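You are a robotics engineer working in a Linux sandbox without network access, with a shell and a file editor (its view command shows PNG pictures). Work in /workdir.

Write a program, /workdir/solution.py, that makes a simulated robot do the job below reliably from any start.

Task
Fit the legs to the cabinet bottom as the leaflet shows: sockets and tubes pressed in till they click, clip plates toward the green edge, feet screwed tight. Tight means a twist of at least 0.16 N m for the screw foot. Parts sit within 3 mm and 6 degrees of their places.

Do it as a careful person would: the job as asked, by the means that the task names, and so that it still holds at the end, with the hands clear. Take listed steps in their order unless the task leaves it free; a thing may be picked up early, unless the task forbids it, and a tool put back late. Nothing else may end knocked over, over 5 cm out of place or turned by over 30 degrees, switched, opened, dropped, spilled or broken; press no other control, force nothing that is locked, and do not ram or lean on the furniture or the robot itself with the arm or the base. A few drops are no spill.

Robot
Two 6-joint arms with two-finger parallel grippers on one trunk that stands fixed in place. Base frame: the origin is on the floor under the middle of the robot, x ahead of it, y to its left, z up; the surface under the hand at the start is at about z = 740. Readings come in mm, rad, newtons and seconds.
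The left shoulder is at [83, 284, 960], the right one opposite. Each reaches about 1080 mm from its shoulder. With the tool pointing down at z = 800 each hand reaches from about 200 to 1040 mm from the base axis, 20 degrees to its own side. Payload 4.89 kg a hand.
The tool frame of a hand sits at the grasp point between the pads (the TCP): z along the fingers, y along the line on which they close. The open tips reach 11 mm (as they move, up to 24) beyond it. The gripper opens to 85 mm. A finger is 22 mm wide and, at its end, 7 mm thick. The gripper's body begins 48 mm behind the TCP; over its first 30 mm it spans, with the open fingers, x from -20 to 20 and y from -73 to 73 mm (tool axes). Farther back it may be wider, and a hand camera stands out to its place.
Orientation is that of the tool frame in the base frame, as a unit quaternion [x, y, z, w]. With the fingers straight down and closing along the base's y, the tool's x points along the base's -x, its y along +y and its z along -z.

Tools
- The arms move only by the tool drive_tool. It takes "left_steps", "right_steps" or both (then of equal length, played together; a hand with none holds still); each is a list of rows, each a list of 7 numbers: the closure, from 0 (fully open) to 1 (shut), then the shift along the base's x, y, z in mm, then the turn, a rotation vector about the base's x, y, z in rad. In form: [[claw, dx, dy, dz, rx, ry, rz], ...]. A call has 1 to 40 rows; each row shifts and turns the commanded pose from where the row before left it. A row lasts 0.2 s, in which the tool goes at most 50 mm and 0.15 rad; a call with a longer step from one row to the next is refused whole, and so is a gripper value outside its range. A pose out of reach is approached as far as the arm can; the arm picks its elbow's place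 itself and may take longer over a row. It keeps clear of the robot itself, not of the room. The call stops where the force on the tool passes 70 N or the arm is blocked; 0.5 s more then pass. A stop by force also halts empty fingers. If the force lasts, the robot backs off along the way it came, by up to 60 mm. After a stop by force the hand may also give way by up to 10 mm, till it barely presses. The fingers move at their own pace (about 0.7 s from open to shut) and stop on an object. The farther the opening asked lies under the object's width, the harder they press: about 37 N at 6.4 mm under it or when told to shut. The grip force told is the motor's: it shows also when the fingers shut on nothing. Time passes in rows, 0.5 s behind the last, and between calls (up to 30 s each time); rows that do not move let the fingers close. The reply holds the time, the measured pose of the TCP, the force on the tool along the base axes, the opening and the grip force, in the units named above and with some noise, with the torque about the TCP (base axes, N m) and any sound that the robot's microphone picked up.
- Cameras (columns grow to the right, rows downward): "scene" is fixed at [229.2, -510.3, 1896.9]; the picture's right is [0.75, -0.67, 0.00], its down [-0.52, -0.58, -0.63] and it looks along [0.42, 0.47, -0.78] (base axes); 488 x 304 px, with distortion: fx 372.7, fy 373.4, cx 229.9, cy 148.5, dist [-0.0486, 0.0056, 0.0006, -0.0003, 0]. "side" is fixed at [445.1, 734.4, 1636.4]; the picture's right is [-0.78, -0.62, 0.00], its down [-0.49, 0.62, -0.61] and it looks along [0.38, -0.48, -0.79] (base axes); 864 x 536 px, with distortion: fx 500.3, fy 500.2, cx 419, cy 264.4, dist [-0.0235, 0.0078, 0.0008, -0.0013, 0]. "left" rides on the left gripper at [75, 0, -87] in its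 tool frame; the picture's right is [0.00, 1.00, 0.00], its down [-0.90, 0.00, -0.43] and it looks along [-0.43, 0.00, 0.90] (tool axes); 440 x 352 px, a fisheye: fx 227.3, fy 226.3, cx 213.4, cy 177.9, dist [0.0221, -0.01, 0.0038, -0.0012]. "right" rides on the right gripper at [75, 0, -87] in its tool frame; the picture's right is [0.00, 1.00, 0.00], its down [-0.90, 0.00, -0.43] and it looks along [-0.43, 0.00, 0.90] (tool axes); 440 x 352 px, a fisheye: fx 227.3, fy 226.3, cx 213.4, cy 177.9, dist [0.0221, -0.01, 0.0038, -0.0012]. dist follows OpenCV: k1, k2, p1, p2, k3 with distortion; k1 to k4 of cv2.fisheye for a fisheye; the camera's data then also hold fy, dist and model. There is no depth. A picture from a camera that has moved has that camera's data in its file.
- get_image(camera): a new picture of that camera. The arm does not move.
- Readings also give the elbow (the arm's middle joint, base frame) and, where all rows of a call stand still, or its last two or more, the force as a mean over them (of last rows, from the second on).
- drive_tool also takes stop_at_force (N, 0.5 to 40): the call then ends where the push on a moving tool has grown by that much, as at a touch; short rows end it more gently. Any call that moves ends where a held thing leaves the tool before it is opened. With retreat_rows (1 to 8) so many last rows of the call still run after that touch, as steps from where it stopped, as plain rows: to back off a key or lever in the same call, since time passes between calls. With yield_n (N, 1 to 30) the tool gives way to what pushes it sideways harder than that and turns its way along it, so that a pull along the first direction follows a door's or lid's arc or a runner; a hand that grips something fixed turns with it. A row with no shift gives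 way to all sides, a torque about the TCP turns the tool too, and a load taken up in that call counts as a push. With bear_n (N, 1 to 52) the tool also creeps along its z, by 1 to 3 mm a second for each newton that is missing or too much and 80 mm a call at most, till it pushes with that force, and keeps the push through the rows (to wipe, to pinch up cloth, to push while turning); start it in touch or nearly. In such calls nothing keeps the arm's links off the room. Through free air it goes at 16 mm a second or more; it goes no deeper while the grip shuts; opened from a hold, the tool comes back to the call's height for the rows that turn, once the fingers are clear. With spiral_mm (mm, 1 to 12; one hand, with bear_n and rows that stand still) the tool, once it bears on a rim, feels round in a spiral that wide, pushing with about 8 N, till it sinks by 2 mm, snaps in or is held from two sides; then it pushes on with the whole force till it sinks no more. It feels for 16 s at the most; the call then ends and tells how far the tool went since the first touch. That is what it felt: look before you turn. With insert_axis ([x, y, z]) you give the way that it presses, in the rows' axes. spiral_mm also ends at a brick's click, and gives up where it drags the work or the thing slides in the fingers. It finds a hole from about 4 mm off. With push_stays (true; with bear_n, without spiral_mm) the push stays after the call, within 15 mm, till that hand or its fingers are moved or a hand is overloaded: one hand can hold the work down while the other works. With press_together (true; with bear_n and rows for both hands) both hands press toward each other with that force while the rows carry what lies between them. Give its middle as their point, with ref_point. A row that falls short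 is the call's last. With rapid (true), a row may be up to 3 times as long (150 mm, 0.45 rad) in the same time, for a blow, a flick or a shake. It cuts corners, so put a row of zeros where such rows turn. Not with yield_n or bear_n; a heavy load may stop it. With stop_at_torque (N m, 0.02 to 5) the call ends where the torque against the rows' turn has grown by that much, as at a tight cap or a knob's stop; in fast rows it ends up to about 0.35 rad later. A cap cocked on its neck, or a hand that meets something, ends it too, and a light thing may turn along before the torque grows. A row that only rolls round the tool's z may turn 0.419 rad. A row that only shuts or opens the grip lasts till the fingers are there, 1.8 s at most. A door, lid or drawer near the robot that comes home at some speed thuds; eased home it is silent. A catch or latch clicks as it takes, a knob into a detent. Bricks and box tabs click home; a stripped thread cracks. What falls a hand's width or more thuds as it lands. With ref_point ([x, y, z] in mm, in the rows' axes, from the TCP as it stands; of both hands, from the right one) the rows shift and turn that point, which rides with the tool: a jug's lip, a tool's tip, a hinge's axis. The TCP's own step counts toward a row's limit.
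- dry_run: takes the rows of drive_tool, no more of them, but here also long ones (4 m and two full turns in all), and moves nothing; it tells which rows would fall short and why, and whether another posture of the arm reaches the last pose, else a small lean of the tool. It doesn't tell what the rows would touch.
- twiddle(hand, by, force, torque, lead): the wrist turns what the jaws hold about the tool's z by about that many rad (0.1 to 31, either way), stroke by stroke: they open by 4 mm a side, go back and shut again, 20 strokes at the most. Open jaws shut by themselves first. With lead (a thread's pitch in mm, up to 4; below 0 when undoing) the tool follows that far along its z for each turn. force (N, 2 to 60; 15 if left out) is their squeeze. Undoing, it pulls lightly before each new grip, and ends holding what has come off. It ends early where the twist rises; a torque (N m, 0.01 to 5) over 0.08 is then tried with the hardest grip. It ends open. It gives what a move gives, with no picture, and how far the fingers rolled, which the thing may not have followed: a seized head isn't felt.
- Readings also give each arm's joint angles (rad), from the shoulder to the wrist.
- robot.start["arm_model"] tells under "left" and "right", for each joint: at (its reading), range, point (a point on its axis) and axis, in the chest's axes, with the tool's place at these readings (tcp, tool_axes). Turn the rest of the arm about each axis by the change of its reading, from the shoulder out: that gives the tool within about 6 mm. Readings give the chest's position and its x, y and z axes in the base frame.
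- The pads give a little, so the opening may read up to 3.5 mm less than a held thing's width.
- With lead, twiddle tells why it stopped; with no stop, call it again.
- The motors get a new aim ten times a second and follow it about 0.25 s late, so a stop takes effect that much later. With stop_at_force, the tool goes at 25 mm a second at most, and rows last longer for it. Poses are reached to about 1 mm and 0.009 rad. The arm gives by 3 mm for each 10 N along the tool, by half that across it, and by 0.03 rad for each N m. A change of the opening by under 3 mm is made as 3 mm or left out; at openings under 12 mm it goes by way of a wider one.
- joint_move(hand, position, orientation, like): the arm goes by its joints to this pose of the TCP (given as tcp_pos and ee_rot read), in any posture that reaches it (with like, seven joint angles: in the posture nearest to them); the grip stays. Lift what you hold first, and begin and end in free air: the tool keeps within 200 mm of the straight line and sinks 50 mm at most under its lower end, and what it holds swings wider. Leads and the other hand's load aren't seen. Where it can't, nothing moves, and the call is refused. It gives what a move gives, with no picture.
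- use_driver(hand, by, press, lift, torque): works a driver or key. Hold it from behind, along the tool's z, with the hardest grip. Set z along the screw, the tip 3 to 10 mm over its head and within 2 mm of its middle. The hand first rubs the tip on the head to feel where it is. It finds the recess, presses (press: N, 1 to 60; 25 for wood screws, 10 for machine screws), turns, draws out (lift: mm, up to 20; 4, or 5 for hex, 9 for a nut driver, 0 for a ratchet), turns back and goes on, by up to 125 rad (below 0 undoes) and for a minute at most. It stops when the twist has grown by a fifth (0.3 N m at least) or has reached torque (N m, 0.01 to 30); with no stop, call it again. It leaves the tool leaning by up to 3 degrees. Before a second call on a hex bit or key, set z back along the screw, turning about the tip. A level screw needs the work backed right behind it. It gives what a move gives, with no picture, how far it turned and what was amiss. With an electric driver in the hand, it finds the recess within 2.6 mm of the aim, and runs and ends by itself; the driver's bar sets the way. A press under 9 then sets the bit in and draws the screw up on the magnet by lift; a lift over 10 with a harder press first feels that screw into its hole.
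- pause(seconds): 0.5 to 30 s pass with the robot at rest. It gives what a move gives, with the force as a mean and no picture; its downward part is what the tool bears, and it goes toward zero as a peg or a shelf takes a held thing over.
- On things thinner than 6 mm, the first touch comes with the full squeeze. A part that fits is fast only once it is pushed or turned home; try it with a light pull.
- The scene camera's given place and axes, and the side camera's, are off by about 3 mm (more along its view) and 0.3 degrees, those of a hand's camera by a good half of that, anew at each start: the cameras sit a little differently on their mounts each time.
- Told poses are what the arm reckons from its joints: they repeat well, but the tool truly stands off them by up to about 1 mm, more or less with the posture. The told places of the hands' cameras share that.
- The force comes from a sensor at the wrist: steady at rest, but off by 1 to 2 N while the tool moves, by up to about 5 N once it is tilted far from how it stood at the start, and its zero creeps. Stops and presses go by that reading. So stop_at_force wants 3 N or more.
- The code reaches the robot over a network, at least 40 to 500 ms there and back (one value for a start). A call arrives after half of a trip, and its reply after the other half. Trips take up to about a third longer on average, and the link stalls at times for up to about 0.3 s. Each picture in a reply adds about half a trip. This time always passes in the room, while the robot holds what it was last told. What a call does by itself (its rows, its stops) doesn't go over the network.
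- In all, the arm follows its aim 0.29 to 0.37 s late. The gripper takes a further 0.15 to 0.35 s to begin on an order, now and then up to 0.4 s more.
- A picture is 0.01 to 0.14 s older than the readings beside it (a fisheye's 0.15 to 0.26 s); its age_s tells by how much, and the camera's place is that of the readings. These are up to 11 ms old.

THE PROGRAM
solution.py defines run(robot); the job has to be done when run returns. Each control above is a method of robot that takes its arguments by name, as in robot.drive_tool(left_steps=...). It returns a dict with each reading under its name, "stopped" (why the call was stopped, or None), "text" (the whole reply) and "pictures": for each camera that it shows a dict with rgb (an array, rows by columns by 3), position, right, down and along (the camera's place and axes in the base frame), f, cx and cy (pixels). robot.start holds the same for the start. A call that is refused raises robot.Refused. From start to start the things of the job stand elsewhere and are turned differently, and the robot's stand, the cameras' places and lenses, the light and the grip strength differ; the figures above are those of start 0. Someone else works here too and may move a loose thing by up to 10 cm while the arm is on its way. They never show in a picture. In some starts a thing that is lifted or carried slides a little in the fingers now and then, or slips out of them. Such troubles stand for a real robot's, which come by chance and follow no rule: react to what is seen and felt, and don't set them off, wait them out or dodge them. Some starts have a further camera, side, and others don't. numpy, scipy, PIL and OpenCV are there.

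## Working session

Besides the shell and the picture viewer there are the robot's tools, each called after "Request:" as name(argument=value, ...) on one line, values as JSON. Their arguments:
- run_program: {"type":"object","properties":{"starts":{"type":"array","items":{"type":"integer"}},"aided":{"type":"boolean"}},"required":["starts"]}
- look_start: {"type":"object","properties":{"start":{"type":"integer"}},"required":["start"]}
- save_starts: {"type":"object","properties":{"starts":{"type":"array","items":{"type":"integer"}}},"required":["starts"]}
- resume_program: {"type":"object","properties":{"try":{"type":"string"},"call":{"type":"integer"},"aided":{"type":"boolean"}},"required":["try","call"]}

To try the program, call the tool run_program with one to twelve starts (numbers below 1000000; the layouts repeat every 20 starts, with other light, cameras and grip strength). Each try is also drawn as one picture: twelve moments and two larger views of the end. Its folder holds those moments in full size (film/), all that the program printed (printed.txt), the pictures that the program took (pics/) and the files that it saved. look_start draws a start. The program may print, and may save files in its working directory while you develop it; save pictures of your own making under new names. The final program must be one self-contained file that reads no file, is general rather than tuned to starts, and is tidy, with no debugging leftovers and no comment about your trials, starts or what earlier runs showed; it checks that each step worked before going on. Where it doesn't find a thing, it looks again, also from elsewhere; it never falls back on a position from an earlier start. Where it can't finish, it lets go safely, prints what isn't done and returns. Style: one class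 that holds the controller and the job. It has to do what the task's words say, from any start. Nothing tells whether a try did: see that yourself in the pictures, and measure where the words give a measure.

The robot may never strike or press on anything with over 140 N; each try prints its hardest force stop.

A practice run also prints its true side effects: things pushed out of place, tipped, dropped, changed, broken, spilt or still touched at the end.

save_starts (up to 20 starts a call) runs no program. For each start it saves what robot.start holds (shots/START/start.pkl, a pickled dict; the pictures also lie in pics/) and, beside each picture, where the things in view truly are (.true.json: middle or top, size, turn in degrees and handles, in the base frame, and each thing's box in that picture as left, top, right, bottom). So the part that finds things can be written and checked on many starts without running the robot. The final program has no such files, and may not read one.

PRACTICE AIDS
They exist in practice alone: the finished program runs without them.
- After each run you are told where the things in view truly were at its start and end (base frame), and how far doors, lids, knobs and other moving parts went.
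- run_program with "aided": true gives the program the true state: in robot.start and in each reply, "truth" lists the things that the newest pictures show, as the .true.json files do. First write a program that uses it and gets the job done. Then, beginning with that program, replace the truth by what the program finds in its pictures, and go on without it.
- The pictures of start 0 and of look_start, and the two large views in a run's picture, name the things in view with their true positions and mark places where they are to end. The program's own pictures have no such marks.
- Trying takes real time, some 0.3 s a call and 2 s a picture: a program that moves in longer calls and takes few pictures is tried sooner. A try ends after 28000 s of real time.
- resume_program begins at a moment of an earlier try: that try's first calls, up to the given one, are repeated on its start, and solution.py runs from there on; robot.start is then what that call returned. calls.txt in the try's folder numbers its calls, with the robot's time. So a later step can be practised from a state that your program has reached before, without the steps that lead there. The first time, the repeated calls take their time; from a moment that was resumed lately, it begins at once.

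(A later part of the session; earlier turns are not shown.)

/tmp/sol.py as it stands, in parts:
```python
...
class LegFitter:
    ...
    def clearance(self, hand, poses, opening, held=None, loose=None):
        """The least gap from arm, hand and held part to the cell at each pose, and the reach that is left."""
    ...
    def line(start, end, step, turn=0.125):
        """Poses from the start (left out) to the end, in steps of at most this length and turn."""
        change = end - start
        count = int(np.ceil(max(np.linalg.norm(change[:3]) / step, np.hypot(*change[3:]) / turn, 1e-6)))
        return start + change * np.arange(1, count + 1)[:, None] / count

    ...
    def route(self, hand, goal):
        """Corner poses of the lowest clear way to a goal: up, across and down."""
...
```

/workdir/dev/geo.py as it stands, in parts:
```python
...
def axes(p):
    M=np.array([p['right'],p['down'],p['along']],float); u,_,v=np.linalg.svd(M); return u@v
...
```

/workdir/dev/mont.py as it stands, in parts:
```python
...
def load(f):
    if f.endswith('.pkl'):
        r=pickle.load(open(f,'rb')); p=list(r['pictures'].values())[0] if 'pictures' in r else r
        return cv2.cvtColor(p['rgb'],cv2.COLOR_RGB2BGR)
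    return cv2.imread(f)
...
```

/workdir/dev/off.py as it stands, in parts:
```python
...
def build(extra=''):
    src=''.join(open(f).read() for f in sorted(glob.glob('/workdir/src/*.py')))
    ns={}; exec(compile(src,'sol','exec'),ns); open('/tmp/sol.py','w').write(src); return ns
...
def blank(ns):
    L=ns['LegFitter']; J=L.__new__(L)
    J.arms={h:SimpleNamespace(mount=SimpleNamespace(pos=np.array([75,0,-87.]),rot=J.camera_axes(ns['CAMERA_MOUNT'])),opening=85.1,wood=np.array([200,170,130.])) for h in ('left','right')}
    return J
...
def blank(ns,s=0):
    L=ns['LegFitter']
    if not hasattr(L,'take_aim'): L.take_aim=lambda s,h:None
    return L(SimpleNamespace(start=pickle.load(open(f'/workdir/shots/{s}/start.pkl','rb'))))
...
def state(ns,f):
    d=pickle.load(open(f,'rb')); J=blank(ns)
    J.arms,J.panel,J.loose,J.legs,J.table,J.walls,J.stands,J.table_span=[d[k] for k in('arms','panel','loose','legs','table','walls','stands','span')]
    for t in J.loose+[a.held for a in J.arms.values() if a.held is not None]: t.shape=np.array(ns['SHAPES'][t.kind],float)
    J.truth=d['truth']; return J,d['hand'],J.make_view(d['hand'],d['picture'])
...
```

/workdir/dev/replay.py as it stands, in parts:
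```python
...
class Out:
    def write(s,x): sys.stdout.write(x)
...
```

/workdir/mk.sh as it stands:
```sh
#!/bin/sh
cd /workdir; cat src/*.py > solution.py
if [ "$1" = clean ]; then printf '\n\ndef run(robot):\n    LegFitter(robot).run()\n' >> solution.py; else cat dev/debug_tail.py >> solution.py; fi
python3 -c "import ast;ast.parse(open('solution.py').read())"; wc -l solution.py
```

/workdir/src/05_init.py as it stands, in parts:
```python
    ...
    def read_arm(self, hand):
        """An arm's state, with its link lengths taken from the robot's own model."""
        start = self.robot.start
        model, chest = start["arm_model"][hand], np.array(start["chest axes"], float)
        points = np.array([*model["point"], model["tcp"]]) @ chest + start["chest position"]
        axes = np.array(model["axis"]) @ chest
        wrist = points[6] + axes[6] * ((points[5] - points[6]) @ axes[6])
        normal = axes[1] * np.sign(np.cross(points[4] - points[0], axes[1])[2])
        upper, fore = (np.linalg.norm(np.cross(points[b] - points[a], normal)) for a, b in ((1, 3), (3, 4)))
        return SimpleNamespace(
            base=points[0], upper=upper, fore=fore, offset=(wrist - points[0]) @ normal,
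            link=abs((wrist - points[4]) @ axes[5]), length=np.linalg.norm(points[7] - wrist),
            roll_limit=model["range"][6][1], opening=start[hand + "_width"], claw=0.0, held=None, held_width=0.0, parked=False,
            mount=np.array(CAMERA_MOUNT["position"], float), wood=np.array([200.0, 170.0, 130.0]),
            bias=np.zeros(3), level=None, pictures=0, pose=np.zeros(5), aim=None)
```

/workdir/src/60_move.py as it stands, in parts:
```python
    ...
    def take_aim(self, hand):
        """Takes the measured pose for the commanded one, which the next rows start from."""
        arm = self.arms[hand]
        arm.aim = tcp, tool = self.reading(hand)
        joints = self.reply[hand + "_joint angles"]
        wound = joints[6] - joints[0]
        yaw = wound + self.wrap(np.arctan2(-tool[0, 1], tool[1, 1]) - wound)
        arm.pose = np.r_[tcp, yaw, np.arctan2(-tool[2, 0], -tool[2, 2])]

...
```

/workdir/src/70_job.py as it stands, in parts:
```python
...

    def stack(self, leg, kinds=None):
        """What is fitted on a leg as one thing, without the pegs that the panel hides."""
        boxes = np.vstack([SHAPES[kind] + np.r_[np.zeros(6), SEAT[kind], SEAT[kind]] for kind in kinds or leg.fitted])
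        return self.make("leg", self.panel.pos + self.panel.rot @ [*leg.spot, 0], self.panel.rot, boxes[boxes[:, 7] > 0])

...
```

```bash
cd /workdir; grep -E '^[0-9]+ [A-Z]' runs/014_start0/calls.log | cut -c1-170; grep -B16 -m1 'STROKE left 12' runs/014_start0/calls.log | cut -c1-190; tail -22 runs/014_start0/calls.log | cut -c1-190
```

```text
6 PICK clip left w 44 [ 2. 15.] share 0.80 moved [ 0.2 -0.1  0.2] err [ 1.  -0.3  0.6] yaw -0.5 tilt 0.0/0
12 HAND clip share 0.83 moved [ 0.5 -0.2 -1.1] [-0.   2.1 -0. ] err [ 1.  -0.5  0.9] yaw 0.1 tilt 2.3/2 | prior err [ 0.2 -0.4  1.8] yaw 0.1 tilt 0.5/2
12 LEG front left share 0.88 moved [ 2.2 -0.8  0. ] at [714.4 361.4 758.4] lean [ 0.1 -0. ]
16 HOOK [ 1.28 -0.1  -2.15] [-0.53 -0.03 -0.  ]
18 SET clip front left rim False click False off [ 1.3 -0.1  4. ]
22 CHECK clip share 0.43 [ 0.8 -0.2  0.5] yaw -0.4
28 PICK clip right w 44 [11. 15.] share 0.82 moved [0.4 0.2 0.2] err [ 0.  -0.1  1.1] yaw 0.1 tilt 0.0/0
34 HAND clip share 0.83 moved [ 0.9 -0.1  0.2] [ 0. -1. -0.] err [0.4 0.3 0.9] yaw -0.3 tilt 0.6/0 | prior err [-0.3  0.3  0.9] yaw -0.3 tilt 0.5/0
34 LEG front right share 0.88 moved [-1.4  0.5 -0. ] at [712.1 -18.2 758.7] lean [-0.2  0.3]
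38 HOOK [ 1.85  0.34 -3.07] [-0.59  0.02  0.  ]
40 SET clip front right rim False click False off [1.8 0.4 4. ]
44 CHECK clip share 0.39 [0.3 0.4 0.4] yaw -0.6
50 PICK foot left w 56 [0. 0.] share 0.72 moved [ 0.7 -0.2 -0. ] err [ 0.3 -1.3 -0.5] yaw -0.0 tilt 0.0/0
56 HAND foot share 0.82 moved [ 0.  -0.1  0.1] [-0.   1.8  0. ] err [ 1.7 -0.4 -0.2] yaw 0.0 tilt 1.9/0 | prior err [ 1.  -0.3 -0.3] yaw 0.0 tilt 0.1/0
56 LEG rear left share 0.90 moved [ 1.3 -0.9  0. ] at [878.3 360.6 758.4] lean [ 0.2 -0.2]
61 SET foot rear left rim False click False off [-0.2  0.6 -0.5]
65 CHECK foot share 0.75 [ 0.1  0.2 10.1] yaw -1.6
68 CHECK foot share 0.75 [-0.2  0.2 11.1] yaw 0.2
72 STROKE left 2.88 -110.14 0.02 [ 0.1  3.2 -0.7]
76 STROKE left 4.88 -110.14 0.04 [-0.2  0.9  2.2]
80 STROKE left 6.88 -110.14 0.03 [0.3 0.5 2.5]
84 STROKE left 8.88 -110.14 0.04 [0.2 0.2 2.8]
88 STROKE left 10.88 -110.14 0.04 [ 0.1  0.2 -0.2]
100 STROKE left 12.0 -104.77 0.26 [-0.4  0.4  0.2]
103 CHECK foot share 0.75 [-0.2 -0.3 -0.6] yaw -0.1
108 PICK foot left w 56 [0. 0.] share 0.70 moved [ 0.8 -0.1 -0.1] err [ 0.5 -0.5 -0.3] yaw 0.0 tilt 0.0/0
114 HAND foot share 0.87 moved [ 0.3 -0.1 -0.1] [0.  1.5 0. ] err [ 0.8 -0.3  0.2] yaw 0.0 tilt 1.6/0 | prior err [ 0.1 -0.1  0.3] yaw 0.0 tilt 0.1/0
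114 LEG front left share 0.87 moved [0.2 0.4 0. ] at [714.5 361.3 758.4] lean [ 0.1 -0. ]
119 SET foot front left rim False click False off [-0.4  0.  -0.4]
123 CHECK foot share 0.73 [ 0.4 -0.3  9.2] yaw 0.6
126 CHECK foot share 0.72 [-0.6 -0.2 11. ] yaw 1.1
130 STROKE left 2.97 -110.14 0.03 [-1.3  3.6  1.7]
134 STROKE left 4.97 -110.14 0.03 [ 0.   4.1 -0.5]
138 STROKE left 6.97 -110.14 0.04 [-0.8  3.7  0.1]
142 STROKE left 8.97 -110.14 0.05 [2.  2.6 1.7]
146 STROKE left 10.97 -110.14 0.04 [-0.9  4.8  2.1]
158 STROKE left 12.0 -102.43 0.27 [-0.8  5.   1.8]
161 CHECK foot share 0.74 [-0.2 -0.2 -0.4] yaw 0.1
167 PICK foot right w 56 [ 0. 10.] share 0.75 moved [-0.1 -0.4 -0. ] err [-1.4  0.1  0.3] yaw 0.0 tilt 0.0/0
173 HAND foot share 0.86 moved [ 0.1  0.  -3.3] [-0.3  1.9 -0. ] err [-0.5  0.7  0.1] yaw 0.0 tilt 2.0/0 | prior err [-1.3  0.5  3.3] yaw 0.0 tilt 0.4/0
173 LEG rear right share 0.89 moved [-1.8  0.2 -0. ] at [875.7 -18.9 758.7] lean [-0.2  0.4]
178 SET foot rear right rim False click False off [ 0.2 -0.2  0.1]
182 CHECK foot share 0.73 [-0.4  0.1 11.1] yaw 0.4
185 CHECK foot share 0.69 [ 0.3  0.8 10.2] yaw -2.0
189 STROKE right 2.63 -20.14 0.04 [-5.6 -1.3  3. ]
193 STROKE right 3.47 -20.14 0.05 [-3.4  1.7 -0.4]
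197 STROKE right 4.3 -20.14 0.04 [ 0.  -0.7 -0.1]
201 STROKE right 5.13 -20.14 0.08 [-0.3 -0.5  3.4]
205 STROKE right 5.97 -20.14 0.06 [-4.1  1.3  2.2]
209 STROKE right 6.8 -20.14 0.07 [-3.   0.6  3. ]
213 STROKE right 7.63 -20.14 0.03 [-0.4 -1.1 -0.3]
217 STROKE right 8.47 -20.14 0.03 [-1.4 -0.4 -0.6]
221 STROKE right 9.3 -20.14 0.09 [-0.3 -0.2  2.6]
225 STROKE right 10.13 -20.14 0.03 [-1.  -0.9 -0.4]
229 STROKE right 10.97 -20.14 0.01 [-0.3 -0.3 -0.6]
233 STROKE right 11.8 -20.14 0.07 [-0.6 -0.4 -0.2]
237 STROKE right 12.0 -20.14 0.05 [-1.3 -1.  -0.6]
241 STROKE right 12.0 -20.14 0.04 [-1.  -0.7 -0.2]
253 STROKE right 12.0 47.25 0.28 [-0.1 -0.4 -0.6]
256 CHECK foot share 0.74 [ 0.3  0.  -0.3] yaw -0.0
261 PICK foot right w 56 [-40.  10.] share 0.79 moved [ 0.1 -0.5 -0.1] err [-0.7  0.5  0.4] yaw -0.0 tilt 0.0/0
267 HAND foot share 0.83 moved [0.3 0.1 0. ] [-0.7  2.   0. ] err [0.2 0.6 0.5] yaw -0.0 tilt 2.1/0 | prior err [-0.9  0.2  0.5] yaw -0.0 tilt 0.4/0
267 LEG front right share 0.86 moved [0.5 0.1 0. ] at [712.3 -18.4 758.7] lean [-0.1  0.2]
272 SET foot front right rim False click False off [0.1 0.1 0.1]
276 CHECK foot share 0.69 [0.6 0.6 9.8] yaw 1.3
279 CHECK foot share 0.74 [0.4 0.3 9.6] yaw 0.8
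283 STROKE right 4.35 -100.14 0.02 [-2.8  1.3  1.4]
287 STROKE right 6.35 -100.14 0.03 [-3.2  0.8 -0.2]
291 STROKE right 8.35 -100.14 0.03 [-3.4  1.6  2.2]
295 STROKE right 10.35 -100.14 0.04 [-0.3  0.5  1.7]
299 STROKE right 12.0 -100.14 0.04 [-3.   1.5  2.1]
311 STROKE right 12.0 -93.51 0.29 [-0.9  0.1 -0.8]
314 CHECK foot share 0.72 [-0.3 -0.2  0.1] yaw 0.1
316 SETBACK the right hand has no clear way
86 772.9 l 32  [877.8, 360.9, 911.0] [130.5, 0.1, 0.3] F [-0.3, 0.5, -0.2] T -0.02 w 73.9 0.1 
87 775.1 l 3  [878.1, 361.1, 911.4] [130.5, 0.1, 0.3] F [0.0, 0.5, -0.5] T -0.02 w 54.7 36.4 
88 789.0 l 40 {'stop_at_torque': 0.1} [878.0, 361.2, 909.4] [-109.3, 0.1, 0.3] F [0.1, 0.2, -0.2] T 0.02 w 54.7 36.7 
88 STROKE left 10.88 -110.14 0.04 [ 0.1  0.2 -0.2]
89 791.2 l 3  [878.0, 361.2, 909.4] [-109.3, 0.1, 0.3] F [-0.3, -0.1, -0.4] T -0.02 w 74.2 0.0 
90 798.7 l 32  [878.2, 360.9, 908.6] [130.6, -0.1, 0.2] F [-0.1, 0.4, -0.8] T -0.01 w 74.2 0.1 
91 801.6 l 3  [878.2, 360.8, 909.0] [130.6, -0.1, 0.2] F [-0.1, 0.7, -0.7] T -0.01 w 55.7 36.4 
92 812.9 l 40 {'stop_at_torque': 0.1} [878.1, 361.3, 907.1] [-92.3, -0.1, 0.2] F [-0.1, 0.2, 0.3] T -0.15 w 55.7 36.6 ['stopped in row 38 (left hand): the torque grew by the amount asked; th
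93 814.9 l 5  [878.1, 361.2, 907.1] [-95.4, -0.1, 0.2] F [-0.9, 0.3, -0.8] T 0.17 w 55.7 36.6 
94 816.9 l 5  [878.1, 361.3, 907.1] [-97.2, -0.2, 0.2] F [0.1, 0.2, -0.3] T 0.19 w 55.7 36.9 
95 819.0 l 5  [878.1, 361.3, 907.0] [-98.8, -0.1, 0.2] F [-0.4, 0.3, 0.2] T 0.22 w 55.7 37.0 
96 821.0 l 5  [878.1, 361.3, 907.0] [-100.0, -0.1, 0.2] F [-0.2, 0.5, -0.2] T 0.22 w 55.7 36.8 
97 823.0 l 5  [878.1, 361.3, 907.0] [-101.0, -0.1, 0.2] F [0.0, 0.2, -0.5] T 0.23 w 55.7 36.7 
98 825.1 l 5  [878.1, 361.3, 907.0] [-101.6, -0.1, 0.2] F [0.3, 0.3, -0.6] T 0.24 w 55.7 36.7 
99 827.1 l 5  [878.1, 361.3, 907.0] [-102.7, -0.1, 0.2] F [-0.3, 0.0, -0.4] T 0.23 w 55.7 36.1 
100 829.2 l 5  [878.1, 361.3, 907.0] [-103.8, -0.1, 0.2] F [-0.4, 0.4, 0.2] T 0.25 w 55.7 37.7 
100 STROKE left 12.0 -104.77 0.26 [-0.4  0.4  0.2]
298 1497.5 r 3  [713.1, -18.7, 909.4] [140.3, -0.3, -0.0] F [-0.7, 0.0, 1.8] T -0.07 w 55.7 37.3 
299 1510.5 r 40 {'stop_at_torque': 0.1} [712.7, -18.0, 907.8] [-99.6, -0.2, -0.1] F [-3.0, 1.5, 2.1] T -0.03 w 55.7 36.2 
299 STROKE right 12.0 -100.14 0.04 [-3.   1.5  2.1]
300 1512.5 r 3  [713.0, -18.3, 907.5] [-99.6, -0.2, -0.1] F [-1.0, 0.4, -0.7] T -0.06 w 73.9 0.1 
301 1520.0 r 32  [713.1, -18.0, 907.9] [140.3, -0.3, 0.2] F [-0.3, 0.1, -0.2] T -0.06 w 73.9 0.0 
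302 1522.7 r 3  [712.9, -18.6, 908.1] [140.3, -0.3, 0.2] F [-0.5, 0.0, 1.7] T -0.05 w 55.7 36.6 
303 1533.1 r 40 {'stop_at_torque': 0.1} [712.7, -18.1, 906.3] [-80.5, -0.2, 0.1] F [-0.5, 0.1, -0.6] T -0.18 w 55.7 36.7 ['stopped in row 38 (right hand): the torque grew by the amount asked
304 1535.2 r 5  [712.7, -18.1, 906.3] [-83.7, -0.2, 0.2] F [-0.4, 0.3, -0.2] T 0.12 w 55.7 36.1 
305 1537.2 r 5  [712.7, -18.1, 906.3] [-85.5, -0.2, 0.2] F [-0.1, -0.1, -0.7] T 0.13 w 55.7 37.3 
306 1539.2 r 5  [712.7, -18.1, 906.3] [-87.2, -0.2, 0.2] F [-0.3, -0.5, -0.8] T 0.15 w 55.7 36.6 
307 1541.2 r 5  [712.7, -18.1, 906.2] [-88.4, -0.2, 0.2] F [-0.5, 0.0, -1.1] T 0.16 w 55.7 36.8 
308 1543.3 r 5  [712.7, -18.1, 906.2] [-89.6, -0.2, 0.2] F [-0.4, -0.7, -0.5] T 0.18 w 55.7 37.0 
309 1545.3 r 5  [712.7, -18.1, 906.2] [-90.6, -0.2, 0.2] F [-0.7, -0.4, -0.8] T 0.19 w 55.7 36.6 
310 1547.3 r 5  [712.7, -18.1, 906.2] [-91.1, -0.2, 0.2] F [-0.3, -0.1, -0.7] T 0.19 w 55.7 36.7 
311 1549.3 r 5  [712.7, -18.1, 906.2] [-92.4, -0.2, 0.2] F [-0.9, 0.1, -0.8] T 0.23 w 55.7 36.9 
311 STROKE right 12.0 -93.51 0.29 [-0.9  0.1 -0.8]
312 1551.4 r 3  [712.7, -18.1, 906.2] [-92.9, -0.2, 0.2] F [-0.6, 0.0, -0.7] T -0.04 w 73.9 0.2 
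313 1553.4 r 5  [712.5, -18.1, 956.7] [-92.9, -0.2, 0.1] F [-0.5, 0.0, -0.9] T -0.05 w 73.9 0.1 
314 CHECK foot share 0.72 [-0.3 -0.2  0.1] yaw 0.1
315 1555.4 l 2  [504.6, 495.7, 1040.7] [0.0, -0.1, -0.3] F [0.4, 1.0, -0.3] T -0.04 w 73.6 0.1 
316 1556.8 r 2  [712.6, -18.1, 956.7] [-92.9, -0.2, 0.2] F [-0.2, 0.1, -1.0] T -0.05 w 73.9 0.2 
316 SETBACK the right hand has no clear way
```

View /workdir/runs/014_start0/film.png

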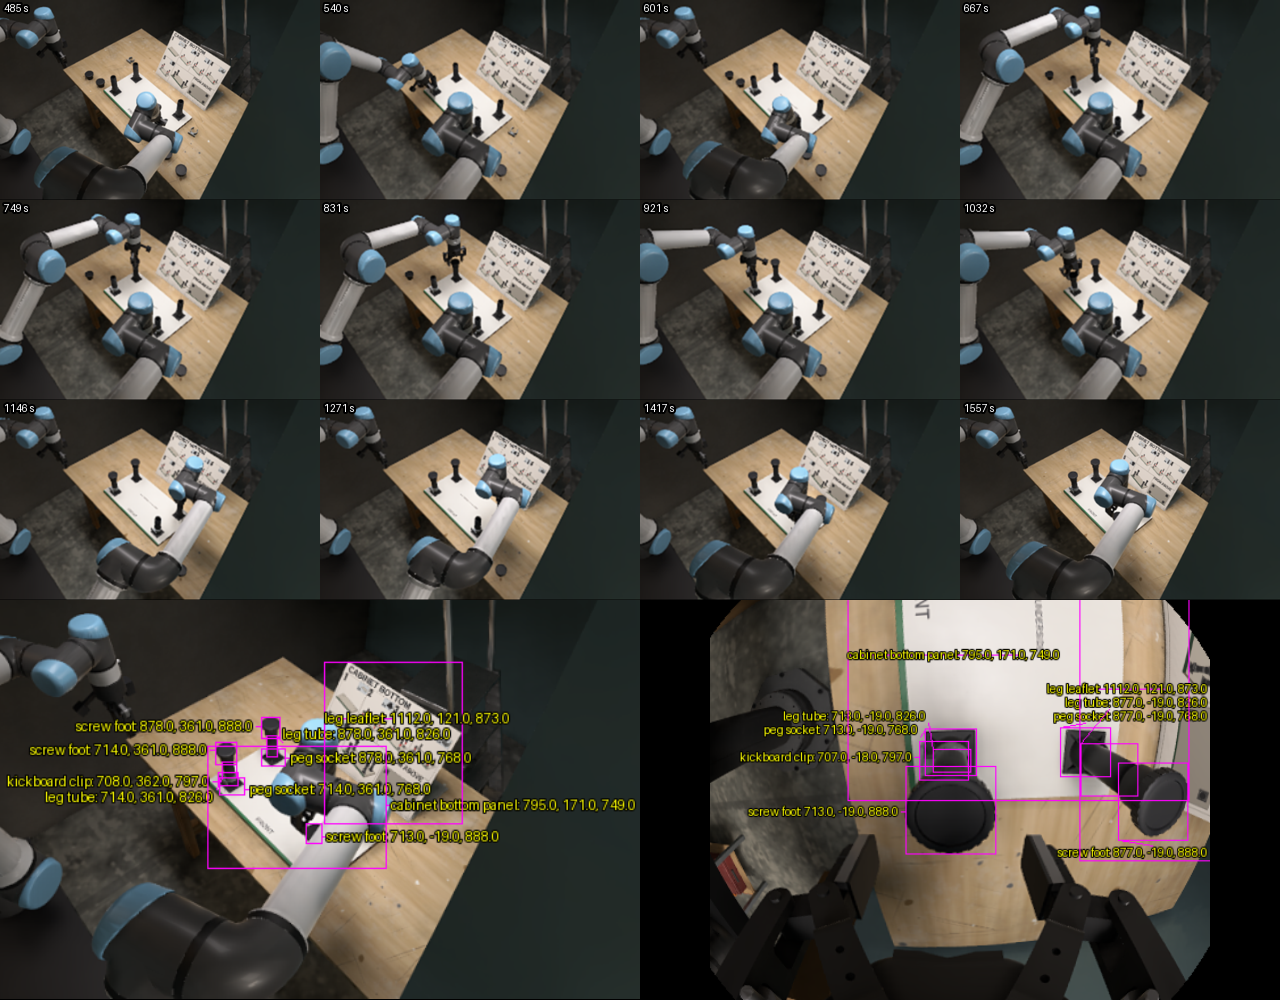

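```bash
cd /workdir && cat > dev/track.py <<'E'
import sys,glob,pickle
last={}
for f in sorted(glob.glob(sys.argv[1]+'/look*.pkl')):
    T=pickle.load(open(f,'rb'))['truth']
    for q in T:
        if sys.argv[2] in q['name']:
            v=(tuple(q['centre']),q['yaw'],q.get('tilt'))
            if v not in last: print(f[-8:-4],q['name'],v); last[v]=1
E
python3 dev/track.py runs/014_start0 clip; python3 dev/track.py runs/014_start0 panel; cat > /tmp/c.py <<'E'
import sys; sys.path.insert(0,'/workdir/dev')
from off import *
ns=build()
J,h,v=state(ns,'/workdir/runs/014_start0/look0314.pkl'); a=J.arms[h]
goal=np.array([J.panel.pos[0]-290,J.panel.pos[1]-325,J.table+300,0,0])
print(a.pose,goal,J.clearance(h,[a.pose,goal],a.opening),[ (p.kind,p.pos) for p in J.loose])
L=J.line(np.r_[a.pose[:2],goal[2],a.pose[3:]],goal,20); print(np.round(J.clearance(h,L,a.opening)))
print(J.route(h,goal))
E
python3 /tmp/c.py
```

```text
0004 kickboard clip ((968.0, 532.0, 749.0), -88.0, 0)
0004 kickboard clip ((864.0, -144.0, 749.0), -79.0, 0)
0012 kickboard clip ((705.0, 288.0, 914.0), -90.0, 2)
0022 kickboard clip ((708.0, 362.0, 797.0), -90.0, 0)
0034 kickboard clip ((707.0, 56.0, 914.0), -90.0, 0)
0044 kickboard clip ((706.0, -18.0, 797.0), -90.0, 0)
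0065 kickboard clip ((707.0, 362.0, 797.0), -90.0, 0)
0065 kickboard clip ((705.0, -18.0, 797.0), -90.0, 0)
0161 kickboard clip ((706.0, -18.0, 797.0), -92.0, 0)
0182 kickboard clip ((705.0, -18.0, 797.0), -92.0, 0)
0256 kickboard clip ((707.0, -18.0, 797.0), -92.0, 0)
0276 kickboard clip ((708.0, 361.0, 797.0), -90.0, 0)
0004 cabinet bottom panel ((794.0, 172.0, 749.0), -90.0, 0)
0065 cabinet bottom panel ((793.0, 172.0, 749.0), -90.0, 0)
0256 cabinet bottom panel ((794.0, 171.0, 749.0), -90.0, 0)
0314 cabinet bottom panel ((795.0, 171.0, 749.0), -90.0, 0)
[712.27018306 -18.40177153 957.16302332  -1.63199009   0.        ] [ 503.73779158 -153.60180114 1040.79724408    0.            0.        ] (array([35.72672179, 74.53375167]), array([120.4669491 , 293.94070092])) []
[[ 99.  99. 101. 101.  98.  97.  98.  96.  91.  89.  90.  85.  80.  75.]
 [104. 120. 136. 151. 167. 183. 198. 214. 229. 244. 259. 274. 289. 294.]]
[array([ 712.27018306,  -18.40177153, 1040.79724408,   -1.63199009,
          0.        ]), array([ 712.27018306,  -18.40177153, 1040.79724408,   -1.63199009,
          0.        ]), array([ 503.73779158, -153.60180114, 1040.79724408,    0.        ,
          0.        ]), array([ 503.73779158, -153.60180114, 1040.79724408,    0.        ,
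          0.        ]), array([ 503.73779158, -153.60180114, 1040.79724408,    0.        ,
          0.        ])]
```

```bash
cd /workdir && cat >> /tmp/c.py <<'E'
for p in ([712.6,-18.1,956.7,np.radians(-92.9),np.radians(.2)],[711.6,-18.4,957.2,np.radians(-92.9),np.radians(-.2)],[711.6,-18.4,957.2,np.radians(267),np.radians(-.2)]):
    a.pose=np.array(p); print(J.route(h,goal) is not None, J.clearance(h,a.pose,74))
E
python3 /tmp/c.py | tail -3; tail -5 runs/014_start0/calls.txt; ls runs/014_start0 | grep -v look; grep -n "def park" -A8 solution.py
```

```text
True (array([35.23097067]), array([119.70073791]))
True (array([35.58737441]), array([121.50411146]))
False (array([35.58741468]), array([-1.]))
513 1551.4 s drive_tool
514 1553.4 s drive_tool
515 1553.8 s get_image
516 1555.4 s drive_tool
517 1556.8 s drive_tool
calls.log
calls.txt
film
film.png
pics
printed.txt
solution.py
874:    def park(self, hand):
875-        """Takes a hand up and back from the table, to its own side."""
876-        arm = self.arms[hand]
877-        if not arm.parked:
878-            side = 1 if hand == "left" else -1
879-            self.travel(hand, np.array([self.panel.pos[0] - 290, self.panel.pos[1] + side * 325, self.table + 300, 0, 0]))
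880-            arm.parked = True
881-
882-    def use(self, hand):
```

```bash
cd /workdir && python3 - <<'E'
p='src/05_init.py'; s=open(p).read()
s=s.replace('''            roll_limit=model["range"][6][1], opening=start[hand + "_width"], claw=0.0, held=None, held_width=0.0, parked=False,
''','''            roll_limit=model["range"][6][1], winding=np.sign([axes[0, 2], axes[6] @ (wrist - points[7])]),
            opening=start[hand + "_width"], claw=0.0, held=None, held_width=0.0, parked=False,
''')
open(p,'w').write(s)
p='src/60_move.py'; s=open(p).read()
s=s.replace('''        joints = self.reply[hand + "_joint angles"]
        wound = joints[6] - joints[0]
''','''        wound = arm.winding @ np.take(self.reply[hand + "_joint angles"], [0, 6])
''')
open(p,'w').write(s)
E
cat > /tmp/c.py <<'E'
import sys; sys.path.insert(0,'/workdir/dev')
from off import *
ns=build()
for s in range(20):
    J=blank(ns,s); print(s,[(a.winding,a.pose.round(2)) for a in J.arms.values()])
E
python3 /tmp/c.py | head -20
```

```text
0 [(array([-1.,  1.]), array([512.7, 361.4, 987.7,   0. ,  -0. ])), (array([ 1., -1.]), array([ 559.7,  -30.2, 1004.7,    0. ,   -0. ]))]
1 [(array([-1.,  1.]), array([ 653.2,  411.7, 1041.2,    0. ,   -0. ])), (array([ 1., -1.]), array([ 556.8,  -60.8, 1055.6,    0. ,   -0. ]))]
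2 [(array([-1.,  1.]), array([480.2, 410.9, 988.8,   0. ,  -0. ])), (array([ 1., -1.]), array([ 610.9, -115.3, 1041. ,    0. ,   -0. ]))]
3 [(array([-1.,  1.]), array([ 524.5,  371.7, 1085.3,   -0. ,   -0. ])), (array([ 1., -1.]), array([613.1, -83. , 991.5,   0. ,   0. ]))]
4 [(array([-1.,  1.]), array([648.9, 454.2, 995.7,   0. ,  -0. ])), (array([ 1., -1.]), array([656. , -57.5, 981.1,  -0. ,  -0. ]))]
5 [(array([-1.,  1.]), array([ 567.7,  444. , 1052.5,    0. ,   -0. ])), (array([ 1., -1.]), array([621.1, -31.6, 989.7,   0. ,  -0. ]))]
6 [(array([-1.,  1.]), array([ 540. ,  463.2, 1027.9,    0. ,   -0. ])), (array([ 1., -1.]), array([ 554.5,  -80.5, 1043. ,   -0. ,   -0. ]))]
7 [(array([-1.,  1.]), array([ 570.7,  358.4, 1009. ,   -0. ,   -0. ])), (array([ 1., -1.]), array([ 617.4,  -92.5, 1024.5,    0. ,   -0. ]))]
8 [(array([-1.,  1.]), array([ 637.9,  434.3, 1046.1,    0. ,   -0. ])), (array([ 1., -1.]), array([ 603.2, -127.9,  995.4,    0. ,   -0. ]))]
9 [(array([-1.,  1.]), array([ 582.1,  391.1, 1048.5,    0. ,   -0. ])), (array([ 1., -1.]), array([ 318.2, -468.3,  992.9,    0. ,    0. ]))]
10 [(array([-1.,  1.]), array([ 514.7,  348.2, 1052.6,    0. ,   -0. ])), (array([ 1., -1.]), array([ 555.7,  -72.2, 1015.1,    0. ,   -0. ]))]
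11 [(array([-1.,  1.]), array([ 548.3,  383. , 1022.1,    0. ,    0. ])), (array([ 1., -1.]), array([ 559.9,  -34.2, 1043.6,    0. ,    0. ]))]
12 [(array([-1.,  1.]), array([ 563. ,  466.7, 1003.7,    0. ,   -0. ])), (array([ 1., -1.]), array([ 555.2,  -76.2, 1088.1,    0. ,    0. ]))]
13 [(array([-1.,  1.]), array([ 509.9,  315.7, 1039.6,    0. ,   -0. ])), (array([ 1., -1.]), array([559. , -43.2, 995.1,   0. ,   0. ]))]
14 [(array([-1.,  1.]), array([ 497.8,  460.6, 1055.1,    0. ,   -0. ])), (array([ 1., -1.]), array([ 632.1, -149.4, 1030.6,    0. ,   -0. ]))]
15 [(array([-1.,  1.]), array([547.4, 381.9, 996.3,   0. ,  -0. ])), (array([ 1., -1.]), array([ 601.2,  -56.5, 1045. ,    0. ,   -0. ]))]
16 [(array([-1.,  1.]), array([ 509.5,  473.6, 1054.7,    0. ,   -0. ])), (array([ 1., -1.]), array([ 552.9,  -92.7, 1041. ,    0. ,    0. ]))]
17 [(array([-1.,  1.]), array([ 525.7,  437.2, 1021.6,   -0. ,   -0. ])), (array([ 1., -1.]), array([ 557.1,  -62.8, 1054.1,    0. ,   -0. ]))]
18 [(array([-1.,  1.]), array([ 642. ,  485.5, 1040.2,    0. ,    0. ])), (array([ 1., -1.]), array([559.7, -28.4, 998.1,   0. ,  -0. ]))]
19 [(array([-1.,  1.]), array([ 461.2,  406. , 1016.1,    0. ,   -0. ])), (array([ 1., -1.]), array([ 620.1, -129.5,  986.2,    0. ,    0. ]))]
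```

```bash
cd /workdir && sed -i 's/def stack(self, leg, kinds=None):/def stack(self, leg):/; s/for kind in kinds or leg.fitted\]/for kind in leg.fitted]/' src/70_job.py && ./mk.sh
```

```text
1463 solution.py
```

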